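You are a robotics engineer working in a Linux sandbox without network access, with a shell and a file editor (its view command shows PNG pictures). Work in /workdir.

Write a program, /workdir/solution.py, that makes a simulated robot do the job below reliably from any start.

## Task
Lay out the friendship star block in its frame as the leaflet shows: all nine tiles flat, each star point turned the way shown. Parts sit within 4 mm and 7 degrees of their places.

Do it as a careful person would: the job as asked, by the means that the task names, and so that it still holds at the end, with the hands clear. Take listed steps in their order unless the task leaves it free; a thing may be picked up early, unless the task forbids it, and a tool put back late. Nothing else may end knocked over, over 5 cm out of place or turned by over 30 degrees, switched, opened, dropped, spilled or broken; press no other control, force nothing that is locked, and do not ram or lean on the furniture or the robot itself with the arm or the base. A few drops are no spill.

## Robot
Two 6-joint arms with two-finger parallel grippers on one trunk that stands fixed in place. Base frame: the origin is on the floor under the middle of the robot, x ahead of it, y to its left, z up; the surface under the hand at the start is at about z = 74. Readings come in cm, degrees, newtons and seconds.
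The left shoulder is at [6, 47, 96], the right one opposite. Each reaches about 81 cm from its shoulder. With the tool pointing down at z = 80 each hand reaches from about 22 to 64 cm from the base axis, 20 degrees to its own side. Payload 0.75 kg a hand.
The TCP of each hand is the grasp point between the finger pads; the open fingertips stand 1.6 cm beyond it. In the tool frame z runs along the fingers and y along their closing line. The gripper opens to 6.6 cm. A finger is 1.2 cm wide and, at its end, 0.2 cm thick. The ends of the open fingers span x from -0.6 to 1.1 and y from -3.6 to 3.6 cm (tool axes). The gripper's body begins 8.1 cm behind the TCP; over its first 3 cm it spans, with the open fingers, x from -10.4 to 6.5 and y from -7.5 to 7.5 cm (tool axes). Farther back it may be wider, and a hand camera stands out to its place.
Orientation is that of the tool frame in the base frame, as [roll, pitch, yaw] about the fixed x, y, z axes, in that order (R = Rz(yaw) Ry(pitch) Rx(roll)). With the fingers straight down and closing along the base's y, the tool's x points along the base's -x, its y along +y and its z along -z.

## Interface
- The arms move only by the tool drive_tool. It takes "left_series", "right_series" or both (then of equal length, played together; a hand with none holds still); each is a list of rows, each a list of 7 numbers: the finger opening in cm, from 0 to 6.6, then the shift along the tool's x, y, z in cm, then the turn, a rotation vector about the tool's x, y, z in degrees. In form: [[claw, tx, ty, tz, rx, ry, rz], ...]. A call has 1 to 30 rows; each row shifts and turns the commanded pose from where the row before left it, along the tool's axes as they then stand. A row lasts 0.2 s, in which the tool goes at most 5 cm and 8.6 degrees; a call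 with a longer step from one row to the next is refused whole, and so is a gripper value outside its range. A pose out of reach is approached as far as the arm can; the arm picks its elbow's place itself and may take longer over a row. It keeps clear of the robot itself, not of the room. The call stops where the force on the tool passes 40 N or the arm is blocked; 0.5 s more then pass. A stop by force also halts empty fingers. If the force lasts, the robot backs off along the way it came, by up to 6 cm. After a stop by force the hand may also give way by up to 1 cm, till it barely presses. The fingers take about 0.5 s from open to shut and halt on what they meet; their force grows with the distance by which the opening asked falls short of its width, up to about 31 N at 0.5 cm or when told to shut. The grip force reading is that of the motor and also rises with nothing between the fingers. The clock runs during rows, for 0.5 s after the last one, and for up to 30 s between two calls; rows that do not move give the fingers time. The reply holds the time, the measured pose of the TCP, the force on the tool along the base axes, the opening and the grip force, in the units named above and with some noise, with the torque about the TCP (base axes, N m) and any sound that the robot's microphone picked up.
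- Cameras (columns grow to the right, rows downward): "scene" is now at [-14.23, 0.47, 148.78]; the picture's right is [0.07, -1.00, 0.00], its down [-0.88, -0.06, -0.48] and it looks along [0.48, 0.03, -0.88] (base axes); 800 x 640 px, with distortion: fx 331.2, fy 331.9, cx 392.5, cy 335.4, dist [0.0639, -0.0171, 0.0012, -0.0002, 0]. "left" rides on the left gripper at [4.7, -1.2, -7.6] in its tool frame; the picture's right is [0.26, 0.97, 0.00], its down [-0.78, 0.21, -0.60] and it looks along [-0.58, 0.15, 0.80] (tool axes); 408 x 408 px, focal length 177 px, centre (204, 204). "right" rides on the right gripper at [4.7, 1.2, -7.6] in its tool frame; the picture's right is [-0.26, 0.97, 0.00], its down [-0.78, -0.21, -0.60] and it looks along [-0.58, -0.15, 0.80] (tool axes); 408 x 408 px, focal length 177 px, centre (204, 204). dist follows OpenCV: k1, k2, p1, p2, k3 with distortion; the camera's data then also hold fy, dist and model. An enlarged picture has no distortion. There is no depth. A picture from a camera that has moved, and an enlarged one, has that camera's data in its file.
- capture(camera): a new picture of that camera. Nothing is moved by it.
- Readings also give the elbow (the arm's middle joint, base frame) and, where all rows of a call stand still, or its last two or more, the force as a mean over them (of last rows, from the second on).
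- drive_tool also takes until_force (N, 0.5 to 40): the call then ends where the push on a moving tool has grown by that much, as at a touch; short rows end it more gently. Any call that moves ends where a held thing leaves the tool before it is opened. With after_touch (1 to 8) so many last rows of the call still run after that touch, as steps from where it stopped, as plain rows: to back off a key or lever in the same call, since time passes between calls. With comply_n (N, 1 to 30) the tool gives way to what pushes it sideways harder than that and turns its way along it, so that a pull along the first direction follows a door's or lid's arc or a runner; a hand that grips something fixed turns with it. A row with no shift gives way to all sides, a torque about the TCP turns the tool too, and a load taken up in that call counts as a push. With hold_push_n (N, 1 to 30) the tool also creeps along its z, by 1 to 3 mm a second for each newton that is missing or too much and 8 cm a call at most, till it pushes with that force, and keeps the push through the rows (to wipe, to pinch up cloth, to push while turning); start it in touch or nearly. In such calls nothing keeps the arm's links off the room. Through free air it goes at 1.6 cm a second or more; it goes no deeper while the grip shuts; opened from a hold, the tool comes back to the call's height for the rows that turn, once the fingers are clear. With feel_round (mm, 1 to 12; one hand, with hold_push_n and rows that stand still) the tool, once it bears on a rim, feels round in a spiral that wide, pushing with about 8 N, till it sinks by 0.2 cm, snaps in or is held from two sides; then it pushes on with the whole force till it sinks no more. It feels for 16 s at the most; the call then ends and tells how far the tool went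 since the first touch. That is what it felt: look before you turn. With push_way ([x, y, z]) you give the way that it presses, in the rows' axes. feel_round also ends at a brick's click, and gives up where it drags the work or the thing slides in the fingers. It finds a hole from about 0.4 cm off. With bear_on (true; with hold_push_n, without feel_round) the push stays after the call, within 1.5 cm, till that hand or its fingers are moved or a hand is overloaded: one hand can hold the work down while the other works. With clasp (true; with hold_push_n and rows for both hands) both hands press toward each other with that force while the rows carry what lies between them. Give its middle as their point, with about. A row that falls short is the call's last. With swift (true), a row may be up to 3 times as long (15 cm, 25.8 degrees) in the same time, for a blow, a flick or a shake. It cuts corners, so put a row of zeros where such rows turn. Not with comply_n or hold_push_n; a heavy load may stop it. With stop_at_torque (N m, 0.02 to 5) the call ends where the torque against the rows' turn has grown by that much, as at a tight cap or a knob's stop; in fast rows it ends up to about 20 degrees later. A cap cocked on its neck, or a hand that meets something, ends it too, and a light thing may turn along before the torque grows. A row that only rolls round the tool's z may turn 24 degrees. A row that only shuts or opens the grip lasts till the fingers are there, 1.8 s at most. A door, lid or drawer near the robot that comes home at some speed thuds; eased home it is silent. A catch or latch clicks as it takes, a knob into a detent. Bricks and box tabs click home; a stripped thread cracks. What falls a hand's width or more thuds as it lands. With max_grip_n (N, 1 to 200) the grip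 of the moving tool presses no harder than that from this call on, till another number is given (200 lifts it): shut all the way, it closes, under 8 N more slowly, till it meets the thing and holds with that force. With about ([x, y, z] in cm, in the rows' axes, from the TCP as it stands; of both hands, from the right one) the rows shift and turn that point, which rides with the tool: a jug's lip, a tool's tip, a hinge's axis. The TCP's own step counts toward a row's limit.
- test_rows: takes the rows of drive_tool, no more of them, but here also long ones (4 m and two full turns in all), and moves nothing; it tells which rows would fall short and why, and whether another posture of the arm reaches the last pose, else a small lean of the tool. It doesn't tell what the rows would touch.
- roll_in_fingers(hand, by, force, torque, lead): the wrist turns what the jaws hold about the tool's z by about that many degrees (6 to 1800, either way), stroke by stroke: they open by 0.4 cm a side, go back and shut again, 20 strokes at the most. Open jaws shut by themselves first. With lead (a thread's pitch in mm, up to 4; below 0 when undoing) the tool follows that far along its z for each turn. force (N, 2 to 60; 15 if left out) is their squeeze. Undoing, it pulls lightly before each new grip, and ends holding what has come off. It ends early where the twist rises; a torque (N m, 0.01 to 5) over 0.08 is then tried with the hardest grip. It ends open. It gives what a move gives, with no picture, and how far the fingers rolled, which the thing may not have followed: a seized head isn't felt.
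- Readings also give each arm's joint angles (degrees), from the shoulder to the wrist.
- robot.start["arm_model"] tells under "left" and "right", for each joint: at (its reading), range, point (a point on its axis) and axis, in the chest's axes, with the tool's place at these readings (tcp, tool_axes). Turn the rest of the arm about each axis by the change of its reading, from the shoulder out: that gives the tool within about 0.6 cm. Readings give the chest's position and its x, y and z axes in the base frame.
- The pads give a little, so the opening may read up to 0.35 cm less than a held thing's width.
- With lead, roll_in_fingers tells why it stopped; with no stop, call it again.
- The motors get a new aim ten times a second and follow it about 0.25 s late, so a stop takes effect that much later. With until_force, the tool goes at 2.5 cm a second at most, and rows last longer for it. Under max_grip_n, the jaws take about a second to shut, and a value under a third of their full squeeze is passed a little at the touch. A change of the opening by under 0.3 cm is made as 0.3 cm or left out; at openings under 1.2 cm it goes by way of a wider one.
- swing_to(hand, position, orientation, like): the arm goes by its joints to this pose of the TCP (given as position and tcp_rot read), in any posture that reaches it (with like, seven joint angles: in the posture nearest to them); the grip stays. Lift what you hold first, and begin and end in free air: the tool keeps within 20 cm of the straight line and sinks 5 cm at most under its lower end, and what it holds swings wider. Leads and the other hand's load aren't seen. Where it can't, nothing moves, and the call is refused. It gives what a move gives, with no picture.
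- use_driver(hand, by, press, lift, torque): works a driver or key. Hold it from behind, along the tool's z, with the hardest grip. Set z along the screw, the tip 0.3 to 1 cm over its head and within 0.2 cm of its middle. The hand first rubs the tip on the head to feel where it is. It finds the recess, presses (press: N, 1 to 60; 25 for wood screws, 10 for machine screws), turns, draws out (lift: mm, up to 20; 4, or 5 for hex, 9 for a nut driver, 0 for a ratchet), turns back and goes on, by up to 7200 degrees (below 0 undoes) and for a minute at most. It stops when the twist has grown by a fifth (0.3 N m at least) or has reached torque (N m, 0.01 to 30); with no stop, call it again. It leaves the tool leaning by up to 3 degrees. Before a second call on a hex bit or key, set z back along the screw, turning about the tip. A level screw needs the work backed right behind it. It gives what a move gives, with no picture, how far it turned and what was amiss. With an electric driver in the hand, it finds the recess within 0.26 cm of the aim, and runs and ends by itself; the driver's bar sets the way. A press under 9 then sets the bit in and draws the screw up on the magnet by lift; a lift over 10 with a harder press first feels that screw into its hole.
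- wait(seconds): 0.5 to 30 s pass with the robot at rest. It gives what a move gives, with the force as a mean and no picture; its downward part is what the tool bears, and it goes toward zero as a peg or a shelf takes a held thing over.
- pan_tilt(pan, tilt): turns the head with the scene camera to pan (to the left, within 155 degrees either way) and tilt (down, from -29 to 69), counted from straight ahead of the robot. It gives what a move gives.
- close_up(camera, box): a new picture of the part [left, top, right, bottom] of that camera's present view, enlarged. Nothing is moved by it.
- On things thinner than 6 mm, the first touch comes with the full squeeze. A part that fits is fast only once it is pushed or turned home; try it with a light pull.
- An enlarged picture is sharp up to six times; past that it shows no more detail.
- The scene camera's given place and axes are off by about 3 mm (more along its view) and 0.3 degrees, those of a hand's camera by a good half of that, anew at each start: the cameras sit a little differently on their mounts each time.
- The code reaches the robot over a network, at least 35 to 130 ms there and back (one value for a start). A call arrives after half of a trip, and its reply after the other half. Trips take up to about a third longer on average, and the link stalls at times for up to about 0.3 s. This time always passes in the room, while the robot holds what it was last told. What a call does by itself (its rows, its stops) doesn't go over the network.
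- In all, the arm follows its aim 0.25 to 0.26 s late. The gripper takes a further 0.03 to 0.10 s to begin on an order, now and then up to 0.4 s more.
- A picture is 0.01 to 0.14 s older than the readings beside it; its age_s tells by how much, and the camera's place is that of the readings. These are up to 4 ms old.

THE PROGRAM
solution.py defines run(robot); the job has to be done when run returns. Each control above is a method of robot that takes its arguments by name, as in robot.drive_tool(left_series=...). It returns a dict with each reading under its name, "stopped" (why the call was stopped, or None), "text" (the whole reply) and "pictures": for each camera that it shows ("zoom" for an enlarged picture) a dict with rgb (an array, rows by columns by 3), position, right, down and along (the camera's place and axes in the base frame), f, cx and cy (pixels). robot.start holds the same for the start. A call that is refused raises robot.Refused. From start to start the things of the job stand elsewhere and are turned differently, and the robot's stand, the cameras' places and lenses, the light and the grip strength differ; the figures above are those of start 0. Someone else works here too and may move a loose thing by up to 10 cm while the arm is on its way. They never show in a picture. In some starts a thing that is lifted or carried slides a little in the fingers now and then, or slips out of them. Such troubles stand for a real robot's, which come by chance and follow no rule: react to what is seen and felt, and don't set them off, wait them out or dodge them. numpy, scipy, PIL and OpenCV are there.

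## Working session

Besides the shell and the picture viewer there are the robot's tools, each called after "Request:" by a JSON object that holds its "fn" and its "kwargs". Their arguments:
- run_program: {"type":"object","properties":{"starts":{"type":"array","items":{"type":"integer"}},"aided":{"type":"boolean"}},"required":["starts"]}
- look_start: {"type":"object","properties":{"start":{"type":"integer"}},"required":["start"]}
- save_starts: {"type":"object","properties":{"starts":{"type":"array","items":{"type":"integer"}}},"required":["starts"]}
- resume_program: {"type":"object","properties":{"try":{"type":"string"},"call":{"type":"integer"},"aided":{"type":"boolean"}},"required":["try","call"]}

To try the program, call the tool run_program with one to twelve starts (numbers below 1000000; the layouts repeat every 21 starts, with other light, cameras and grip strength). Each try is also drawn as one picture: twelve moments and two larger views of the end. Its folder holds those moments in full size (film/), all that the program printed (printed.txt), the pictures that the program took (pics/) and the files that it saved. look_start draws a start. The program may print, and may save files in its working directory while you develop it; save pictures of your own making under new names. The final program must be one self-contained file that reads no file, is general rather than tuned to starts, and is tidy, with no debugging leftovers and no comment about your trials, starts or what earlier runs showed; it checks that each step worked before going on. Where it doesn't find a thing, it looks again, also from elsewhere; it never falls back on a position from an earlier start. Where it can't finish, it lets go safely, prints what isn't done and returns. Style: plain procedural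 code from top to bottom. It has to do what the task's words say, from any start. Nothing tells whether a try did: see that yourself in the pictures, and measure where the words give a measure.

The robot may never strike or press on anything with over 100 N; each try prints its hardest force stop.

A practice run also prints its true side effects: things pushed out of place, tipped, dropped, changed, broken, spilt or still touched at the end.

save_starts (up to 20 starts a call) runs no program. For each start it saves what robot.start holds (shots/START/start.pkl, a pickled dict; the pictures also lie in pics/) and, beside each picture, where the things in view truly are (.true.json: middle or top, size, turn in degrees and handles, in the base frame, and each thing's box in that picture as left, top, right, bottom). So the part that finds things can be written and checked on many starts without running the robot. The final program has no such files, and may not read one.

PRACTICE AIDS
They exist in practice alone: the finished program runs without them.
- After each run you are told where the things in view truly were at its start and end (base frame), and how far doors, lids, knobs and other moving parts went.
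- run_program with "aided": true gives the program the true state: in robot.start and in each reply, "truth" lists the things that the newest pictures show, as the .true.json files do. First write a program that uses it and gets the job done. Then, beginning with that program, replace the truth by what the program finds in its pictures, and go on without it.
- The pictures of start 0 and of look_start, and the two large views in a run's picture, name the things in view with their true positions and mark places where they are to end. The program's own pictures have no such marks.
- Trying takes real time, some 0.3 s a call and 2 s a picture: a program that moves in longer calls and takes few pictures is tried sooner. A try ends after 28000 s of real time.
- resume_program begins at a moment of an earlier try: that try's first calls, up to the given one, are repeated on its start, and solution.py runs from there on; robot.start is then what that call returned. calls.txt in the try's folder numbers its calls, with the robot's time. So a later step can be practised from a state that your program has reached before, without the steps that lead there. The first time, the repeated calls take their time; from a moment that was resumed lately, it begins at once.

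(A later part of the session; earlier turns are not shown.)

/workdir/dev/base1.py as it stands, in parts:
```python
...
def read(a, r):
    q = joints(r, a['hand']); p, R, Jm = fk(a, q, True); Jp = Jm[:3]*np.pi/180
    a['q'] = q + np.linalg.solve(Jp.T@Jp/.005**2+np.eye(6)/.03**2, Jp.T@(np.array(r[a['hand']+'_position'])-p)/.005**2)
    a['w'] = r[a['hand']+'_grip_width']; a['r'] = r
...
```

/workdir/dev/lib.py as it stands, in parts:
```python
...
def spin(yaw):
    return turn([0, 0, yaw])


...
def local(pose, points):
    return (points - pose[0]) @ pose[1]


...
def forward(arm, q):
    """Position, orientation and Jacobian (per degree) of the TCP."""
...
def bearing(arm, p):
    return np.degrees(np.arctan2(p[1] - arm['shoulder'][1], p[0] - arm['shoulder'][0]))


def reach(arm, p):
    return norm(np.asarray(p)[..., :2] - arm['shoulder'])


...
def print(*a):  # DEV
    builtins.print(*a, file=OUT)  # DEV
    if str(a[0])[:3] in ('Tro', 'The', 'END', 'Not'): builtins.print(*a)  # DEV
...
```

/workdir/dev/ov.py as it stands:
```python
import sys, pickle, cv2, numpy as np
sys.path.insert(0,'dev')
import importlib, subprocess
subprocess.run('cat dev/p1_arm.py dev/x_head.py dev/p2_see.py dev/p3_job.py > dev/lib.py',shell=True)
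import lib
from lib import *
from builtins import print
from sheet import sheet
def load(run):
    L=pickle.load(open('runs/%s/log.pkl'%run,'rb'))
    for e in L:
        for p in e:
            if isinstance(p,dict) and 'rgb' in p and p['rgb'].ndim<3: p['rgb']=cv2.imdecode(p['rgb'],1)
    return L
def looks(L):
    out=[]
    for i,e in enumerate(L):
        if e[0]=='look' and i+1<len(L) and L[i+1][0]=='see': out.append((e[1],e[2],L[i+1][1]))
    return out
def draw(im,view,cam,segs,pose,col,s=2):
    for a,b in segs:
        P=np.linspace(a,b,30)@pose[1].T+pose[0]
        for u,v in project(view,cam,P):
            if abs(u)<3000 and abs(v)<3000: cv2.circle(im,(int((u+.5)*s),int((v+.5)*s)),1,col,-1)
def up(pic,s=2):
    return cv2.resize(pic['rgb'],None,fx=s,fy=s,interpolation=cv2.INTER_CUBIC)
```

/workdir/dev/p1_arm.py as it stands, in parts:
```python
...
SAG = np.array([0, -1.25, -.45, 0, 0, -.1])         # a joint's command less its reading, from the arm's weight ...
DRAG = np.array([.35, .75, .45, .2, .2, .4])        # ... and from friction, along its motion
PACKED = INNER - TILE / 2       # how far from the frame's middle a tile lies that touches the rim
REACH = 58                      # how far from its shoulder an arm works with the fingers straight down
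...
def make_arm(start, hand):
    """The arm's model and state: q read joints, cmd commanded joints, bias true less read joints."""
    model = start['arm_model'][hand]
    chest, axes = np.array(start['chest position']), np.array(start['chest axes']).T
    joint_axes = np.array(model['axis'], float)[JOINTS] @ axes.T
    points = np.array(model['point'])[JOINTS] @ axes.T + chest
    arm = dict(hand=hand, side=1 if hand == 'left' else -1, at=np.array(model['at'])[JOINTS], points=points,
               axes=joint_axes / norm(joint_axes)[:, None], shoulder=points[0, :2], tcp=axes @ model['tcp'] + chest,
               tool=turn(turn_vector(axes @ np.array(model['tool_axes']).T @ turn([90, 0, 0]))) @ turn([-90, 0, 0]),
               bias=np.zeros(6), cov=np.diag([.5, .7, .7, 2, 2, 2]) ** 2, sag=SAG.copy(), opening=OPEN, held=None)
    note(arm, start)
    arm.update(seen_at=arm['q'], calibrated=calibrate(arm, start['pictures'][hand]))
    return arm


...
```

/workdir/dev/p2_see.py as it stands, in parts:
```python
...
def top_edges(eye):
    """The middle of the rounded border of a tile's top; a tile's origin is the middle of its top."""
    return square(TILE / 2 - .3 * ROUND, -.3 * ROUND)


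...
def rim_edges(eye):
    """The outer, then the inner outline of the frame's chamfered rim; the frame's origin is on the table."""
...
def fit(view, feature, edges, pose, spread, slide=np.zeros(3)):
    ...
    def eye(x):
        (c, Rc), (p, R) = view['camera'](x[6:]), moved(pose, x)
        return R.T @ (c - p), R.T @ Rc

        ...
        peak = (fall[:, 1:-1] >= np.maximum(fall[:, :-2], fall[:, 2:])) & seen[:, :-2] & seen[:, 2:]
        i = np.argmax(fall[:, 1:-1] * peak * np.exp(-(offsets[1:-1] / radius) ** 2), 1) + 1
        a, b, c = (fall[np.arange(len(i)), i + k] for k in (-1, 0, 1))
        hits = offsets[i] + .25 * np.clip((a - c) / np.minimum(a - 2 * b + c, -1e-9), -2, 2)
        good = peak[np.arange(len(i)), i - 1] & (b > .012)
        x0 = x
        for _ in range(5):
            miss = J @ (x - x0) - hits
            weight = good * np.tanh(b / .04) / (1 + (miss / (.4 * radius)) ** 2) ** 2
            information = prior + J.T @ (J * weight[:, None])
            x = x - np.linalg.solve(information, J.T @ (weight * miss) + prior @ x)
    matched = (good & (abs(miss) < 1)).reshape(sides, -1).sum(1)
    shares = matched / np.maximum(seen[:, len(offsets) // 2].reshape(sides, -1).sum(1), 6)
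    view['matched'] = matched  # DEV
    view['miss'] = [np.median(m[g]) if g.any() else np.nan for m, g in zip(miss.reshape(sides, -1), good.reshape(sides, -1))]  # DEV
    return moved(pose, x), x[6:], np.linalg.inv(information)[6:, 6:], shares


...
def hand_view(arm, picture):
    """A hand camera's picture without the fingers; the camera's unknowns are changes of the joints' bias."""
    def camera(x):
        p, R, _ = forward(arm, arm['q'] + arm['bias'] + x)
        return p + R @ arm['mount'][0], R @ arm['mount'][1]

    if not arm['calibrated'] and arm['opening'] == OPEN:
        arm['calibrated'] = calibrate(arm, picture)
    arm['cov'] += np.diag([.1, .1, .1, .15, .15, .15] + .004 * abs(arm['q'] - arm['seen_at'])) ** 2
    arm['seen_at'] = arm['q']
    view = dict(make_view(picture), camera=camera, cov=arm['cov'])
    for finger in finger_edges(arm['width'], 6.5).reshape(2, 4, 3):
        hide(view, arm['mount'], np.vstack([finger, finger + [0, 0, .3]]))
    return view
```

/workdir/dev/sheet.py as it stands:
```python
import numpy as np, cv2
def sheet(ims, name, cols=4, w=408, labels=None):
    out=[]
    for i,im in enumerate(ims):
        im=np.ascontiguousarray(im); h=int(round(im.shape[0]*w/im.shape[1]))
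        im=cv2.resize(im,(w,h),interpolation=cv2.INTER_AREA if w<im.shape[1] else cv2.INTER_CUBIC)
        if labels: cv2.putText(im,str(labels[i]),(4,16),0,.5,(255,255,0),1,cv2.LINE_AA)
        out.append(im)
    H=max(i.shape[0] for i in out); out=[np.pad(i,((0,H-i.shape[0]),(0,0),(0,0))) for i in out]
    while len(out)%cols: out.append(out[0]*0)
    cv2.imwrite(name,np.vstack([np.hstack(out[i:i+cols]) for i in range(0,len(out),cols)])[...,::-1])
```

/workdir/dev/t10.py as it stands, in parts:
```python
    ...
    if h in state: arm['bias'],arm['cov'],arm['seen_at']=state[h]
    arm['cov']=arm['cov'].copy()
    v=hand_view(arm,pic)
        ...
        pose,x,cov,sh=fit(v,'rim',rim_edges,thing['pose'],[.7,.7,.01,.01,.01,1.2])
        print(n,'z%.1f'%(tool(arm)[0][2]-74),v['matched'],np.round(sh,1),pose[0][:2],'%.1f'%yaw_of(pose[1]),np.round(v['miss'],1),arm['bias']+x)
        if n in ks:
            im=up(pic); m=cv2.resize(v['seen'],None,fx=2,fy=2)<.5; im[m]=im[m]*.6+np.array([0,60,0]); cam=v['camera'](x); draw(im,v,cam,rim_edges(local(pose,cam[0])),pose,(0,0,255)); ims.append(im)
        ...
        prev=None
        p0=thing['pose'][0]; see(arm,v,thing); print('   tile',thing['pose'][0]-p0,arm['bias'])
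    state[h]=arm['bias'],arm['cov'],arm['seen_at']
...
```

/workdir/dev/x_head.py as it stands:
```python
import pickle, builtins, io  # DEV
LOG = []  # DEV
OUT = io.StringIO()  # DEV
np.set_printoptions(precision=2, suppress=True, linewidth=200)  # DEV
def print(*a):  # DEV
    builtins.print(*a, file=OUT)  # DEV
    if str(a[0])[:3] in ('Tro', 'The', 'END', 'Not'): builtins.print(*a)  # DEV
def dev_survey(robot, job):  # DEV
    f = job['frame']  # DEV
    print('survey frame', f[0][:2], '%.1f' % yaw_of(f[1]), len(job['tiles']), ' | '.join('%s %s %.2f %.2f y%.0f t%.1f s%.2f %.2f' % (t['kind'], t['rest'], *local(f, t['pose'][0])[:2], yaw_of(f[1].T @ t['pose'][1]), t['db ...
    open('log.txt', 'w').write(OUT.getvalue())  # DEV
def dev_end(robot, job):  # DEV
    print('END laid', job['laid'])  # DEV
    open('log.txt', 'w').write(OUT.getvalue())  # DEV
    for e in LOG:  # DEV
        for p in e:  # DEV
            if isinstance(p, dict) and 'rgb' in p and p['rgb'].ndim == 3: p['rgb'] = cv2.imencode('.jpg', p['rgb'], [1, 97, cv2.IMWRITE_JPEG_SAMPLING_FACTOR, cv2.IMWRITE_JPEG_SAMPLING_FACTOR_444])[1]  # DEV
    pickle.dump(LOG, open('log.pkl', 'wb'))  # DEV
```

View /workdir/v.png

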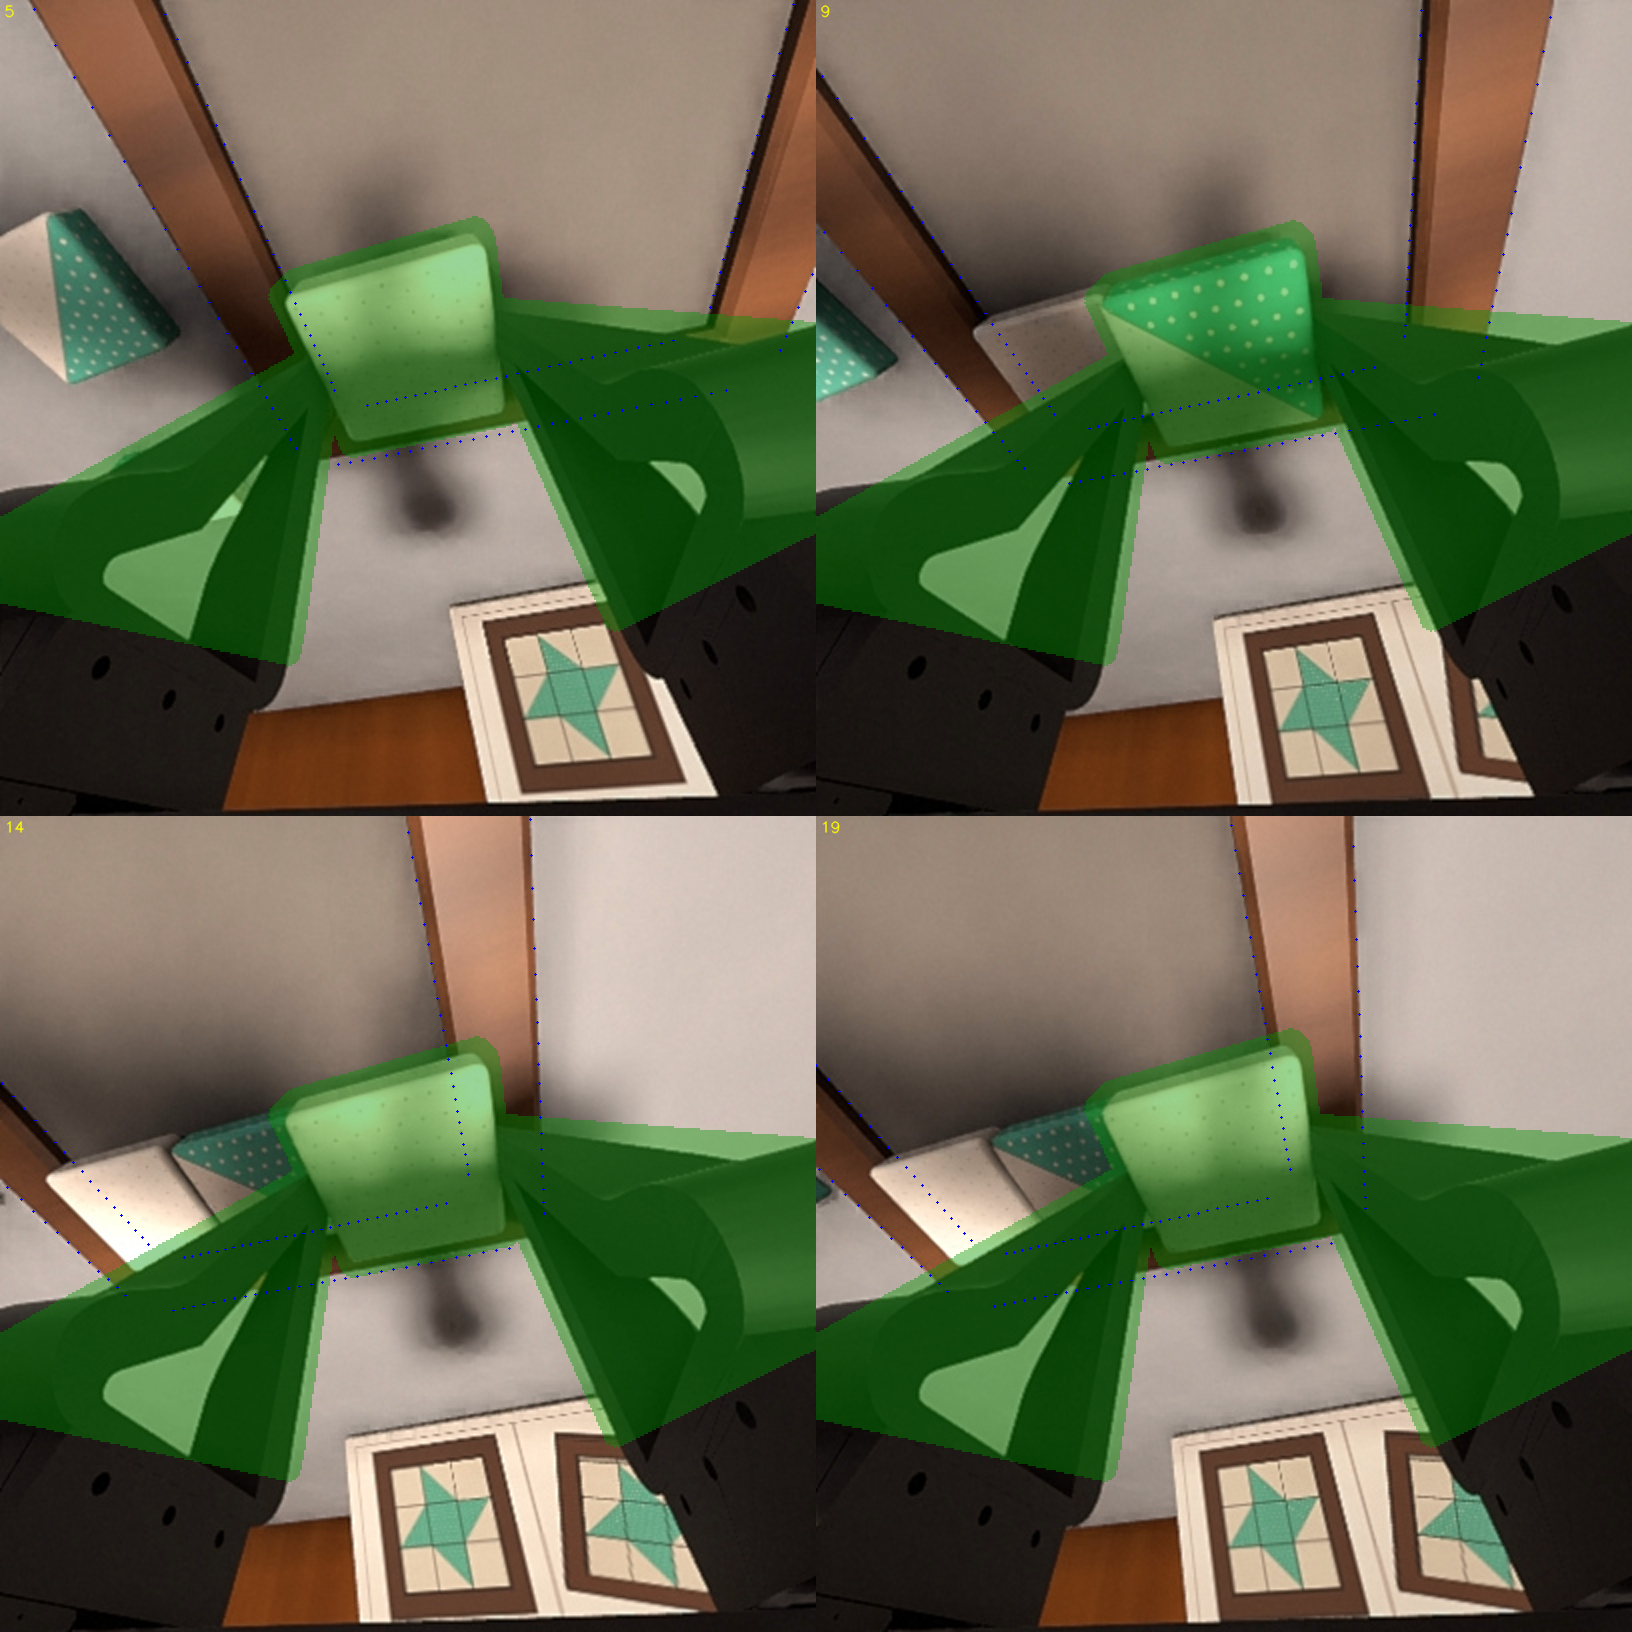

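```bash
cd /workdir && python dev/t10.py 011_start0 0 3 4 11 >/dev/null
```

```text
(no output)
```

View /workdir/v.png

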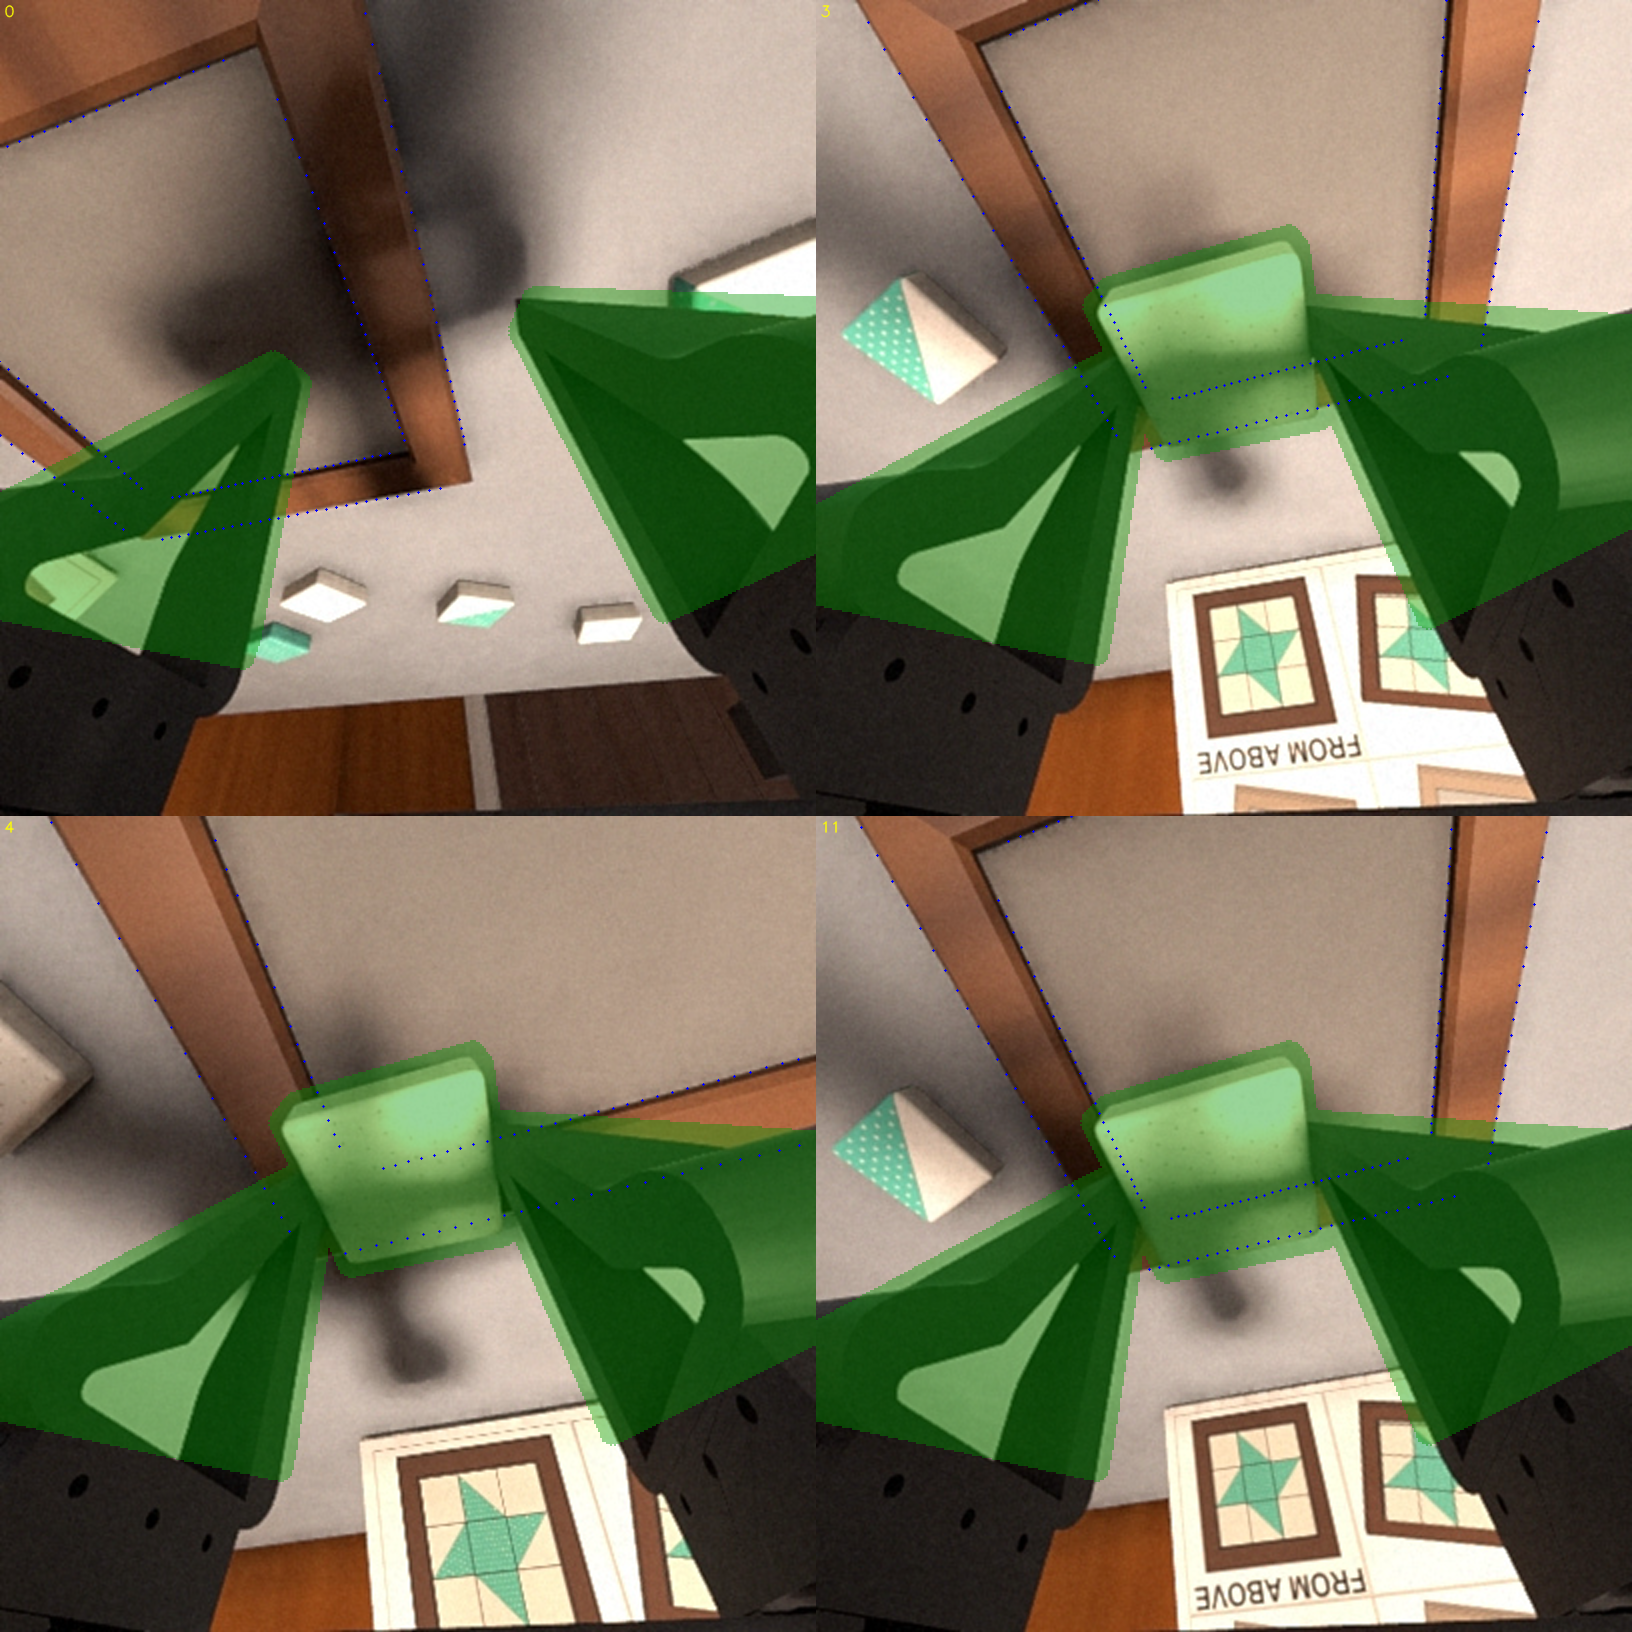

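```bash
cd /workdir && cat > dev/t14.py <<'EOF'
from ov import *
rows=[]
for run in sys.argv[1:]:
    L=load(run)
    for hand in ('left','right'):
        A=[e[1] for e in L if e[0]=='look' and e[1]['hand']==hand]
        if not A: continue
        arm=A[0]; X=[];Y=[]
        for e in L:
            if e[0]!='move' or e[1]!=hand: continue
            _,_,q0,qd,lead,cmd,q,st=e[:8]
            p,R,J=forward(arm,q)
            if p[2]>88 or st<.75: continue
            B=spin(bearing(arm,p)); Jl=B.T@J[:3]; r=reach(arm,p)/48-1
            # unknowns: sag1, sag1*r, drag1, drag1*r, sag2, drag2, sag4, drag4, sag0, drag0
            F=np.zeros((6,12)); F[1,:4]=1,r,lead[1],lead[1]*r; F[2,4:6]=1,lead[2]; F[4,6:8]=1,lead[4]; F[0,8:10]=1,lead[0]; F[2,10]=r; F[3,11]=lead[3]
            X.append(Jl@F); Y.append(B.T@(forward(arm,cmd)[0]-p))
        X=np.vstack(X);Y=np.concatenate(Y)
        w0=np.array([-1.25,0,.75,0,-.45,.45,0,.2,0,.35,0,.2])
        w=w0+np.linalg.solve(X.T@X+.03*np.eye(12),X.T@(Y-X@w0))
        w1=np.array([-1.25,-1.0,.78,.6,-.45,.5,0,.15,0,.28,0,.2])
        print(run,hand,len(Y)//3,w,'rms old',(Y-X@w0).reshape(-1,3).std(0),'new',(Y-X@w1).reshape(-1,3).std(0),(Y-X@w1).reshape(-1,3).mean(0),'fit',(Y-X@w).reshape(-1,3).std(0))
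EOF
python dev/t14.py 011_start0 011_start3; ls runs
```

```text
011_start0 left 26 [-1.31 -0.55  0.84  0.1  -0.64  0.53  0.2   0.17 -0.04  0.28 -0.41  0.27] rms old [0.1  0.12 0.19] new [0.12 0.11 0.13] [0.06 0.04 0.11] fit [0.1  0.1  0.12]
011_start0 right 90 [-1.01 -0.97  0.73  0.78 -0.78  0.53  0.32  0.13 -0.01  0.27 -0.47 -0.03] rms old [0.13 0.15 0.17] new [0.12 0.13 0.13] [ 0.04 -0.04 -0.04] fit [0.11 0.12 0.13]
011_start3 left 7 [-1.27 -0.8   0.78  0.32 -0.29  0.44 -0.2   0.06 -0.01  0.25 -0.56  0.11] rms old [0.1  0.12 0.18] new [0.11 0.08 0.1 ] [ 0.05  0.01 -0.02] fit [0.09 0.06 0.08]
011_start3 right 79 [-1.17 -1.43  0.77  0.52 -0.7   0.49  0.51  0.14 -0.05  0.3  -0.17  0.15] rms old [0.11 0.11 0.23] new [0.09 0.1  0.12] [-0.05 -0.04  0.07] fit [0.09 0.1  0.08]
002_start1
003_start0
003_start1
004_start1
005_start1
005_start3
005_start9
006_start1
006_start3
007_start1
007_start3
008_start1
008_start3
009_start0
009_start1
009_start2
009_start3
009_start4
009_start5
009_start6
009_start7
009_start8
009_start9
010_start1
010_start3
010_start8
010_start9
011_start0
011_start3
```

```bash
cd /workdir && python - <<'EOF'
s=open('dev/p2_see.py').read()
s=s.replace("            weight = good * np.tanh(b / .04) / (1 + (miss / (.4 * radius)) ** 2) ** 2\n",
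"            weight = TRUST[feature] * good * np.tanh(b / .04) / (1 + (miss / (.4 * radius)) ** 2) ** 2\n")
s=s.replace('''    arm['cov'] += np.diag([.1, .1, .1, .15, .15, .15] + .004 * abs(arm['q'] - arm['seen_at'])) ** 2
    arm['seen_at'] = arm['q']
''','''    cov = arm['cov'] + np.diag([.1, .1, .1, .15, .15, .15] + .004 * abs(arm['q'] - arm['seen_at'])) ** 2
    fading = cov @ np.linalg.inv(cov + FADE * np.diag(BIAS) ** 2)
    arm.update(bias=arm['bias'] - fading @ arm['bias'], cov=cov - fading @ cov, seen_at=arm['q'])
''')
open('dev/p2_see.py','w').write(s)
s=open('dev/p1_arm.py').read()
s=s.replace("PACKED = ","BIAS = np.array([.45, .6, .6, 2.5, 2.5, 2.5])       # how far a joint's reading may be from the truth\nFADE = 8\nTRUST = dict(rim=.4, shaded=.15, lit=1, dark=1)     # the weight of an edge point, by kind of edge\nPACKED = ")
s=s.replace("cov=np.diag([.5, .7, .7, 2, 2, 2]) ** 2, sag=SAG.copy(),","cov=np.diag(BIAS) ** 2,")
open('dev/p1_arm.py','w').write(s)
s=open('dev/t10.py').read()
s=s.replace("    arm['cov']=arm['cov'].copy()","    else: arm['bias'],arm['cov']=np.zeros(6),np.diag(BIAS)**2")
s=s.replace("np.round(sh,1),","").replace("np.round(v['miss'],1),","").replace("arm['bias']+x)\n","arm['bias']+x,'%.2f'%(arm['bias']+x)[[1,2,4]].sum())\n").replace("thing['pose'][0]-p0,arm['bias'])","thing['pose'][0]-p0,arm['bias'],'%.2f'%arm['bias'][[1,2,4]].sum())")
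open('dev/t10.py','w').write(s)
EOF
python dev/t10.py 011_start0 | cut -c1-190
```

```text
   tile [ 0.32  0.45 -0.  ] [-0.1  -0.13  0.15  1.33  2.85  2.22] 2.86
   tile [ 0.12  0.14 -0.  ] [-0.11 -0.2   0.13  1.43  3.06  2.33] 3.00
   tile [0.14 0.53 0.  ] [-0.2  -0.2   0.16  1.21  3.17  2.55] 3.13
0 z4.9 [ 6  4 34  0 14 21 30 29] [55.19 -2.64] 2.2 [-0.49 -0.33  0.1   2.46  2.9   2.24] 2.66
   tile [ 0.39  0.22 -0.  ] [ 0.2   0.02  0.08  1.    1.49 -0.97] 1.59
   tile [-0.04 -0.09 -0.  ] [ 0.19  0.01  0.07  0.74  1.6  -0.84] 1.67
   tile [ 0.63  0.41 -0.  ] [ 0.37 -0.11  0.04  0.46  1.61 -0.58] 1.53
   tile [ 0.05  0.03 -0.  ] [ 0.34 -0.14  0.02  0.53  1.66 -0.63] 1.53
   tile [ 0.09 -0.09 -0.  ] [ 0.33 -0.18 -0.    0.45  1.69 -0.62] 1.51
   tile [-0.11  0.05  0.  ] [ 0.31 -0.15  0.    0.52  1.64 -0.7 ] 1.50
   tile [0.28 0.77 0.  ] [-0.62 -0.31  0.17  2.34  3.05  2.25] 2.91
1 z4.9 [ 0  0  0  6  0 28  0 26] [ 43.85 -15.09] 2.0 [-0.68 -0.35  0.16  2.4   2.78  2.26] 2.59
2 z7.1 [ 0  0  0 14  0 34  0 28] [ 43.85 -14.92] 1.8 [-0.71 -0.38  0.15  2.62  2.45  2.12] 2.22
3 z9.0 [ 1 28  0 36  0 40 12 27] [ 44.29 -14.77] 2.1 [-0.76 -0.34  0.27  2.98  1.79  2.01] 1.72
4 z2.8 [ 0  0  0 22 24  0  0 21] [ 44.2  -14.56] 2.1 [-0.79 -0.17  0.27  3.1   1.67  1.92] 1.77
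   tile [ 0.46  0.95 -0.  ] [-0.89 -0.21  0.3   3.02  1.73  1.9 ] 1.83
5 z4.6 [ 0  0  0 25  0 25  0 24] [ 43.84 -14.74] 1.8 [-0.99 -0.29  0.29  3.17  1.55  1.78] 1.55
6 z6.7 [ 3  7  0 21  0 36  0 25] [ 44.46 -14.54] 1.9 [-0.91 -0.33  0.33  3.35  1.43  1.72] 1.44
7 z8.7 [ 0 29  0 32  0 39 11 26] [ 44.44 -14.5 ] 2.0 [-0.9  -0.3   0.32  3.45  1.21  1.68] 1.23
8 z2.6 [ 0  0  0 23 22  0  0 20] [ 44.4 -14.4] 2.0 [-0.87 -0.19  0.3   3.5   1.17  1.66] 1.28
   tile [ 0.71  1.   -0.  ] [-0.98 -0.21  0.35  3.42  1.26  1.65] 1.40
9 z4.5 [ 0  2  0 21  0 24  0 25] [ 43.84 -14.57] 1.8 [-1.06 -0.26  0.33  3.43  1.21  1.6 ] 1.29
10 z6.6 [ 0  8  0 22  0 32  0 27] [ 43.83 -14.5 ] 1.8 [-1.02 -0.24  0.3   3.49  1.12  1.58] 1.18
11 z8.4 [ 0 28  0 35  0 38  8 27] [ 44.49 -14.4 ] 2.0 [-0.92 -0.28  0.33  3.57  1.05  1.61] 1.10
12 z2.4 [ 0  0  0 22 21  0  0 20] [ 44.46 -14.36] 2.0 [-0.88 -0.23  0.31  3.58  1.05  1.6 ] 1.13
   tile [ 0.67  1.06 -0.  ] [-1.   -0.24  0.39  3.51  1.12  1.58] 1.27
   tile [ 1.18  0.24 -0.  ] [-0.94 -0.29  0.5   3.48  1.23  1.58] 1.44
13 z4.8 [ 0  4  0 25  0 25  0 24] [ 43.84 -14.59] 1.9 [-1.04 -0.35  0.47  3.5   1.16  1.54] 1.28
14 z6.9 [ 0  9  0 21  0 33  0 27] [ 43.83 -14.49] 1.9 [-1.   -0.32  0.45  3.55  1.07  1.53] 1.21
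15 z8.7 [ 1 28  0 36  0 39  9 27] [ 44.41 -14.4 ] 2.0 [-0.9  -0.34  0.46  3.62  1.02  1.54] 1.13
16 z2.5 [ 0  0  0 22 22  0  0 20] [ 44.41 -14.35] 2.0 [-0.86 -0.29  0.43  3.64  1.02  1.53] 1.16
17 z2.5 [ 0  0  0 19 21  0  0 22] [ 44.39 -14.31] 2.1 [-0.82 -0.29  0.4   3.61  1.03  1.56] 1.13
18 z2.6 [ 0  0  0 22 27  0  0 21] [ 44.37 -14.29] 2.1 [-0.79 -0.26  0.38  3.61  1.03  1.57] 1.15
   tile [ 0.69  1.08 -0.  ] [-0.91 -0.25  0.43  3.52  1.15  1.6 ] 1.33
19 z4.6 [ 0  2  0 25  0 24  0 25] [ 43.83 -14.54] 1.9 [-1.01 -0.31  0.4   3.53  1.12  1.57] 1.21
20 z6.7 [ 0  7  0 22  0 32  0 27] [ 43.83 -14.42] 1.9 [-0.97 -0.28  0.38  3.57  1.06  1.55] 1.16
21 z8.7 [ 0 28  0 32  0 39  4 28] [ 44.44 -14.36] 2.0 [-0.87 -0.3   0.4   3.64  1.01  1.56] 1.10
22 z2.4 [ 0  0  0 21 26  0  0 19] [ 44.4 -14.3] 2.0 [-0.84 -0.24  0.37  3.66  1.    1.55] 1.14
23 z2.3 [ 0  0  0 17 19  1  0 22] [ 44.4  -14.28] 2.0 [-0.8  -0.26  0.34  3.64  1.02  1.57] 1.10
24 z2.3 [ 0  0  0 18 20  1  0 22] [ 44.4  -14.25] 2.1 [-0.76 -0.25  0.32  3.61  1.02  1.6 ] 1.08
25 z2.4 [ 0  0  0 19 20  0  0 21] [ 44.41 -14.23] 2.1 [-0.73 -0.24  0.3   3.6   1.02  1.59] 1.08
   tile [ 0.69  1.16 -0.  ] [-0.87 -0.25  0.37  3.53  1.09  1.56] 1.21
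   tile [ 1.39  0.33 -0.  ] [-0.85 -0.3   0.5   3.53  1.22  1.58] 1.42
26 z4.9 [ 0  6  0 25  2 26  0 24] [ 44.31 -14.49] 1.9 [-0.91 -0.37  0.51  3.57  1.17  1.53] 1.31
27 z2.5 [ 0  0  0 21 13  0  0 19] [ 44.33 -14.42] 2.1 [-0.87 -0.31  0.49  3.59  1.14  1.54] 1.31
```

```bash
cd /workdir && cat > dev/t15.py <<'EOF'
from ov import *
import json
L=load('011_start0'); LK=looks(L)
arm,pic,thing=[l for l in LK if l[2]['kind']=='frame'][0]
print({k:v for k,v in pic.items() if k!='rgb'})
T=json.load(open('shots/0/pics/000_scene.true.json'))['things']
print([(t['name'],t['centre'],t['yaw']) for t in T])
ims=[]
for b in ([-0.2,-0.2,0.16,1.21,3.17,2.55],[-0.87,-0.3,0.4,3.6,1.05,1.55]):
    a=dict(arm,bias=np.array(b),cov=np.eye(6)*1e-4,seen_at=arm['q']); v=hand_view(a,pic); cam=v['camera'](np.zeros(6))
    im=up(pic,3)
    for t in T:
        if 'tile' in t['name']: draw(im,v,cam,top_edges(0),(np.array(t['centre'])+[0,0,.8],spin(t['yaw'])),(255,0,0),3)
        elif 'frame' in t['name']:
            P=(np.array(t['centre'])-[0,0,.8],spin(t['yaw'])); draw(im,v,cam,rim_edges(local(P,cam[0])),P,(0,0,255),3)
    ims.append(im[:1100])
sheet(ims,'v.png',2,1000)
EOF
python dev/t15.py
```

```text
{'position': array([45.29, -7.47, 87.94]), 'right': array([-0.98,  0.17, -0.05]), 'down': array([0.1 , 0.78, 0.62]), 'along': array([ 0.14,  0.6 , -0.79]), 'f': 177.2, 'cx': 204.0, 'cy': 204.0, 'age_s': 0.024}
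[('block frame', [56.2, -2.5, 74.8], -88.0), ('corner tile', [58.8, 20.0, 74.8], 31.0), ('star point tile', [32.1, -33.2, 74.8], -131.0), ('corner tile', [54.4, -22.3, 74.8], 53.0), ('star point tile', [33.3, 0.5, 74.8], -167.0), ('centre tile', [67.3, 28.6, 74.8], -65.0), ('star point tile', [46.4, -31.8, 74.8], 19.0), ('corner tile', [38.0, -14.7, 74.8], -99.0), ('star point tile', [47.0, 24.7, 74.8], -121.0), ('corner tile', [35.2, 32.2, 74.8], 87.0)]
```

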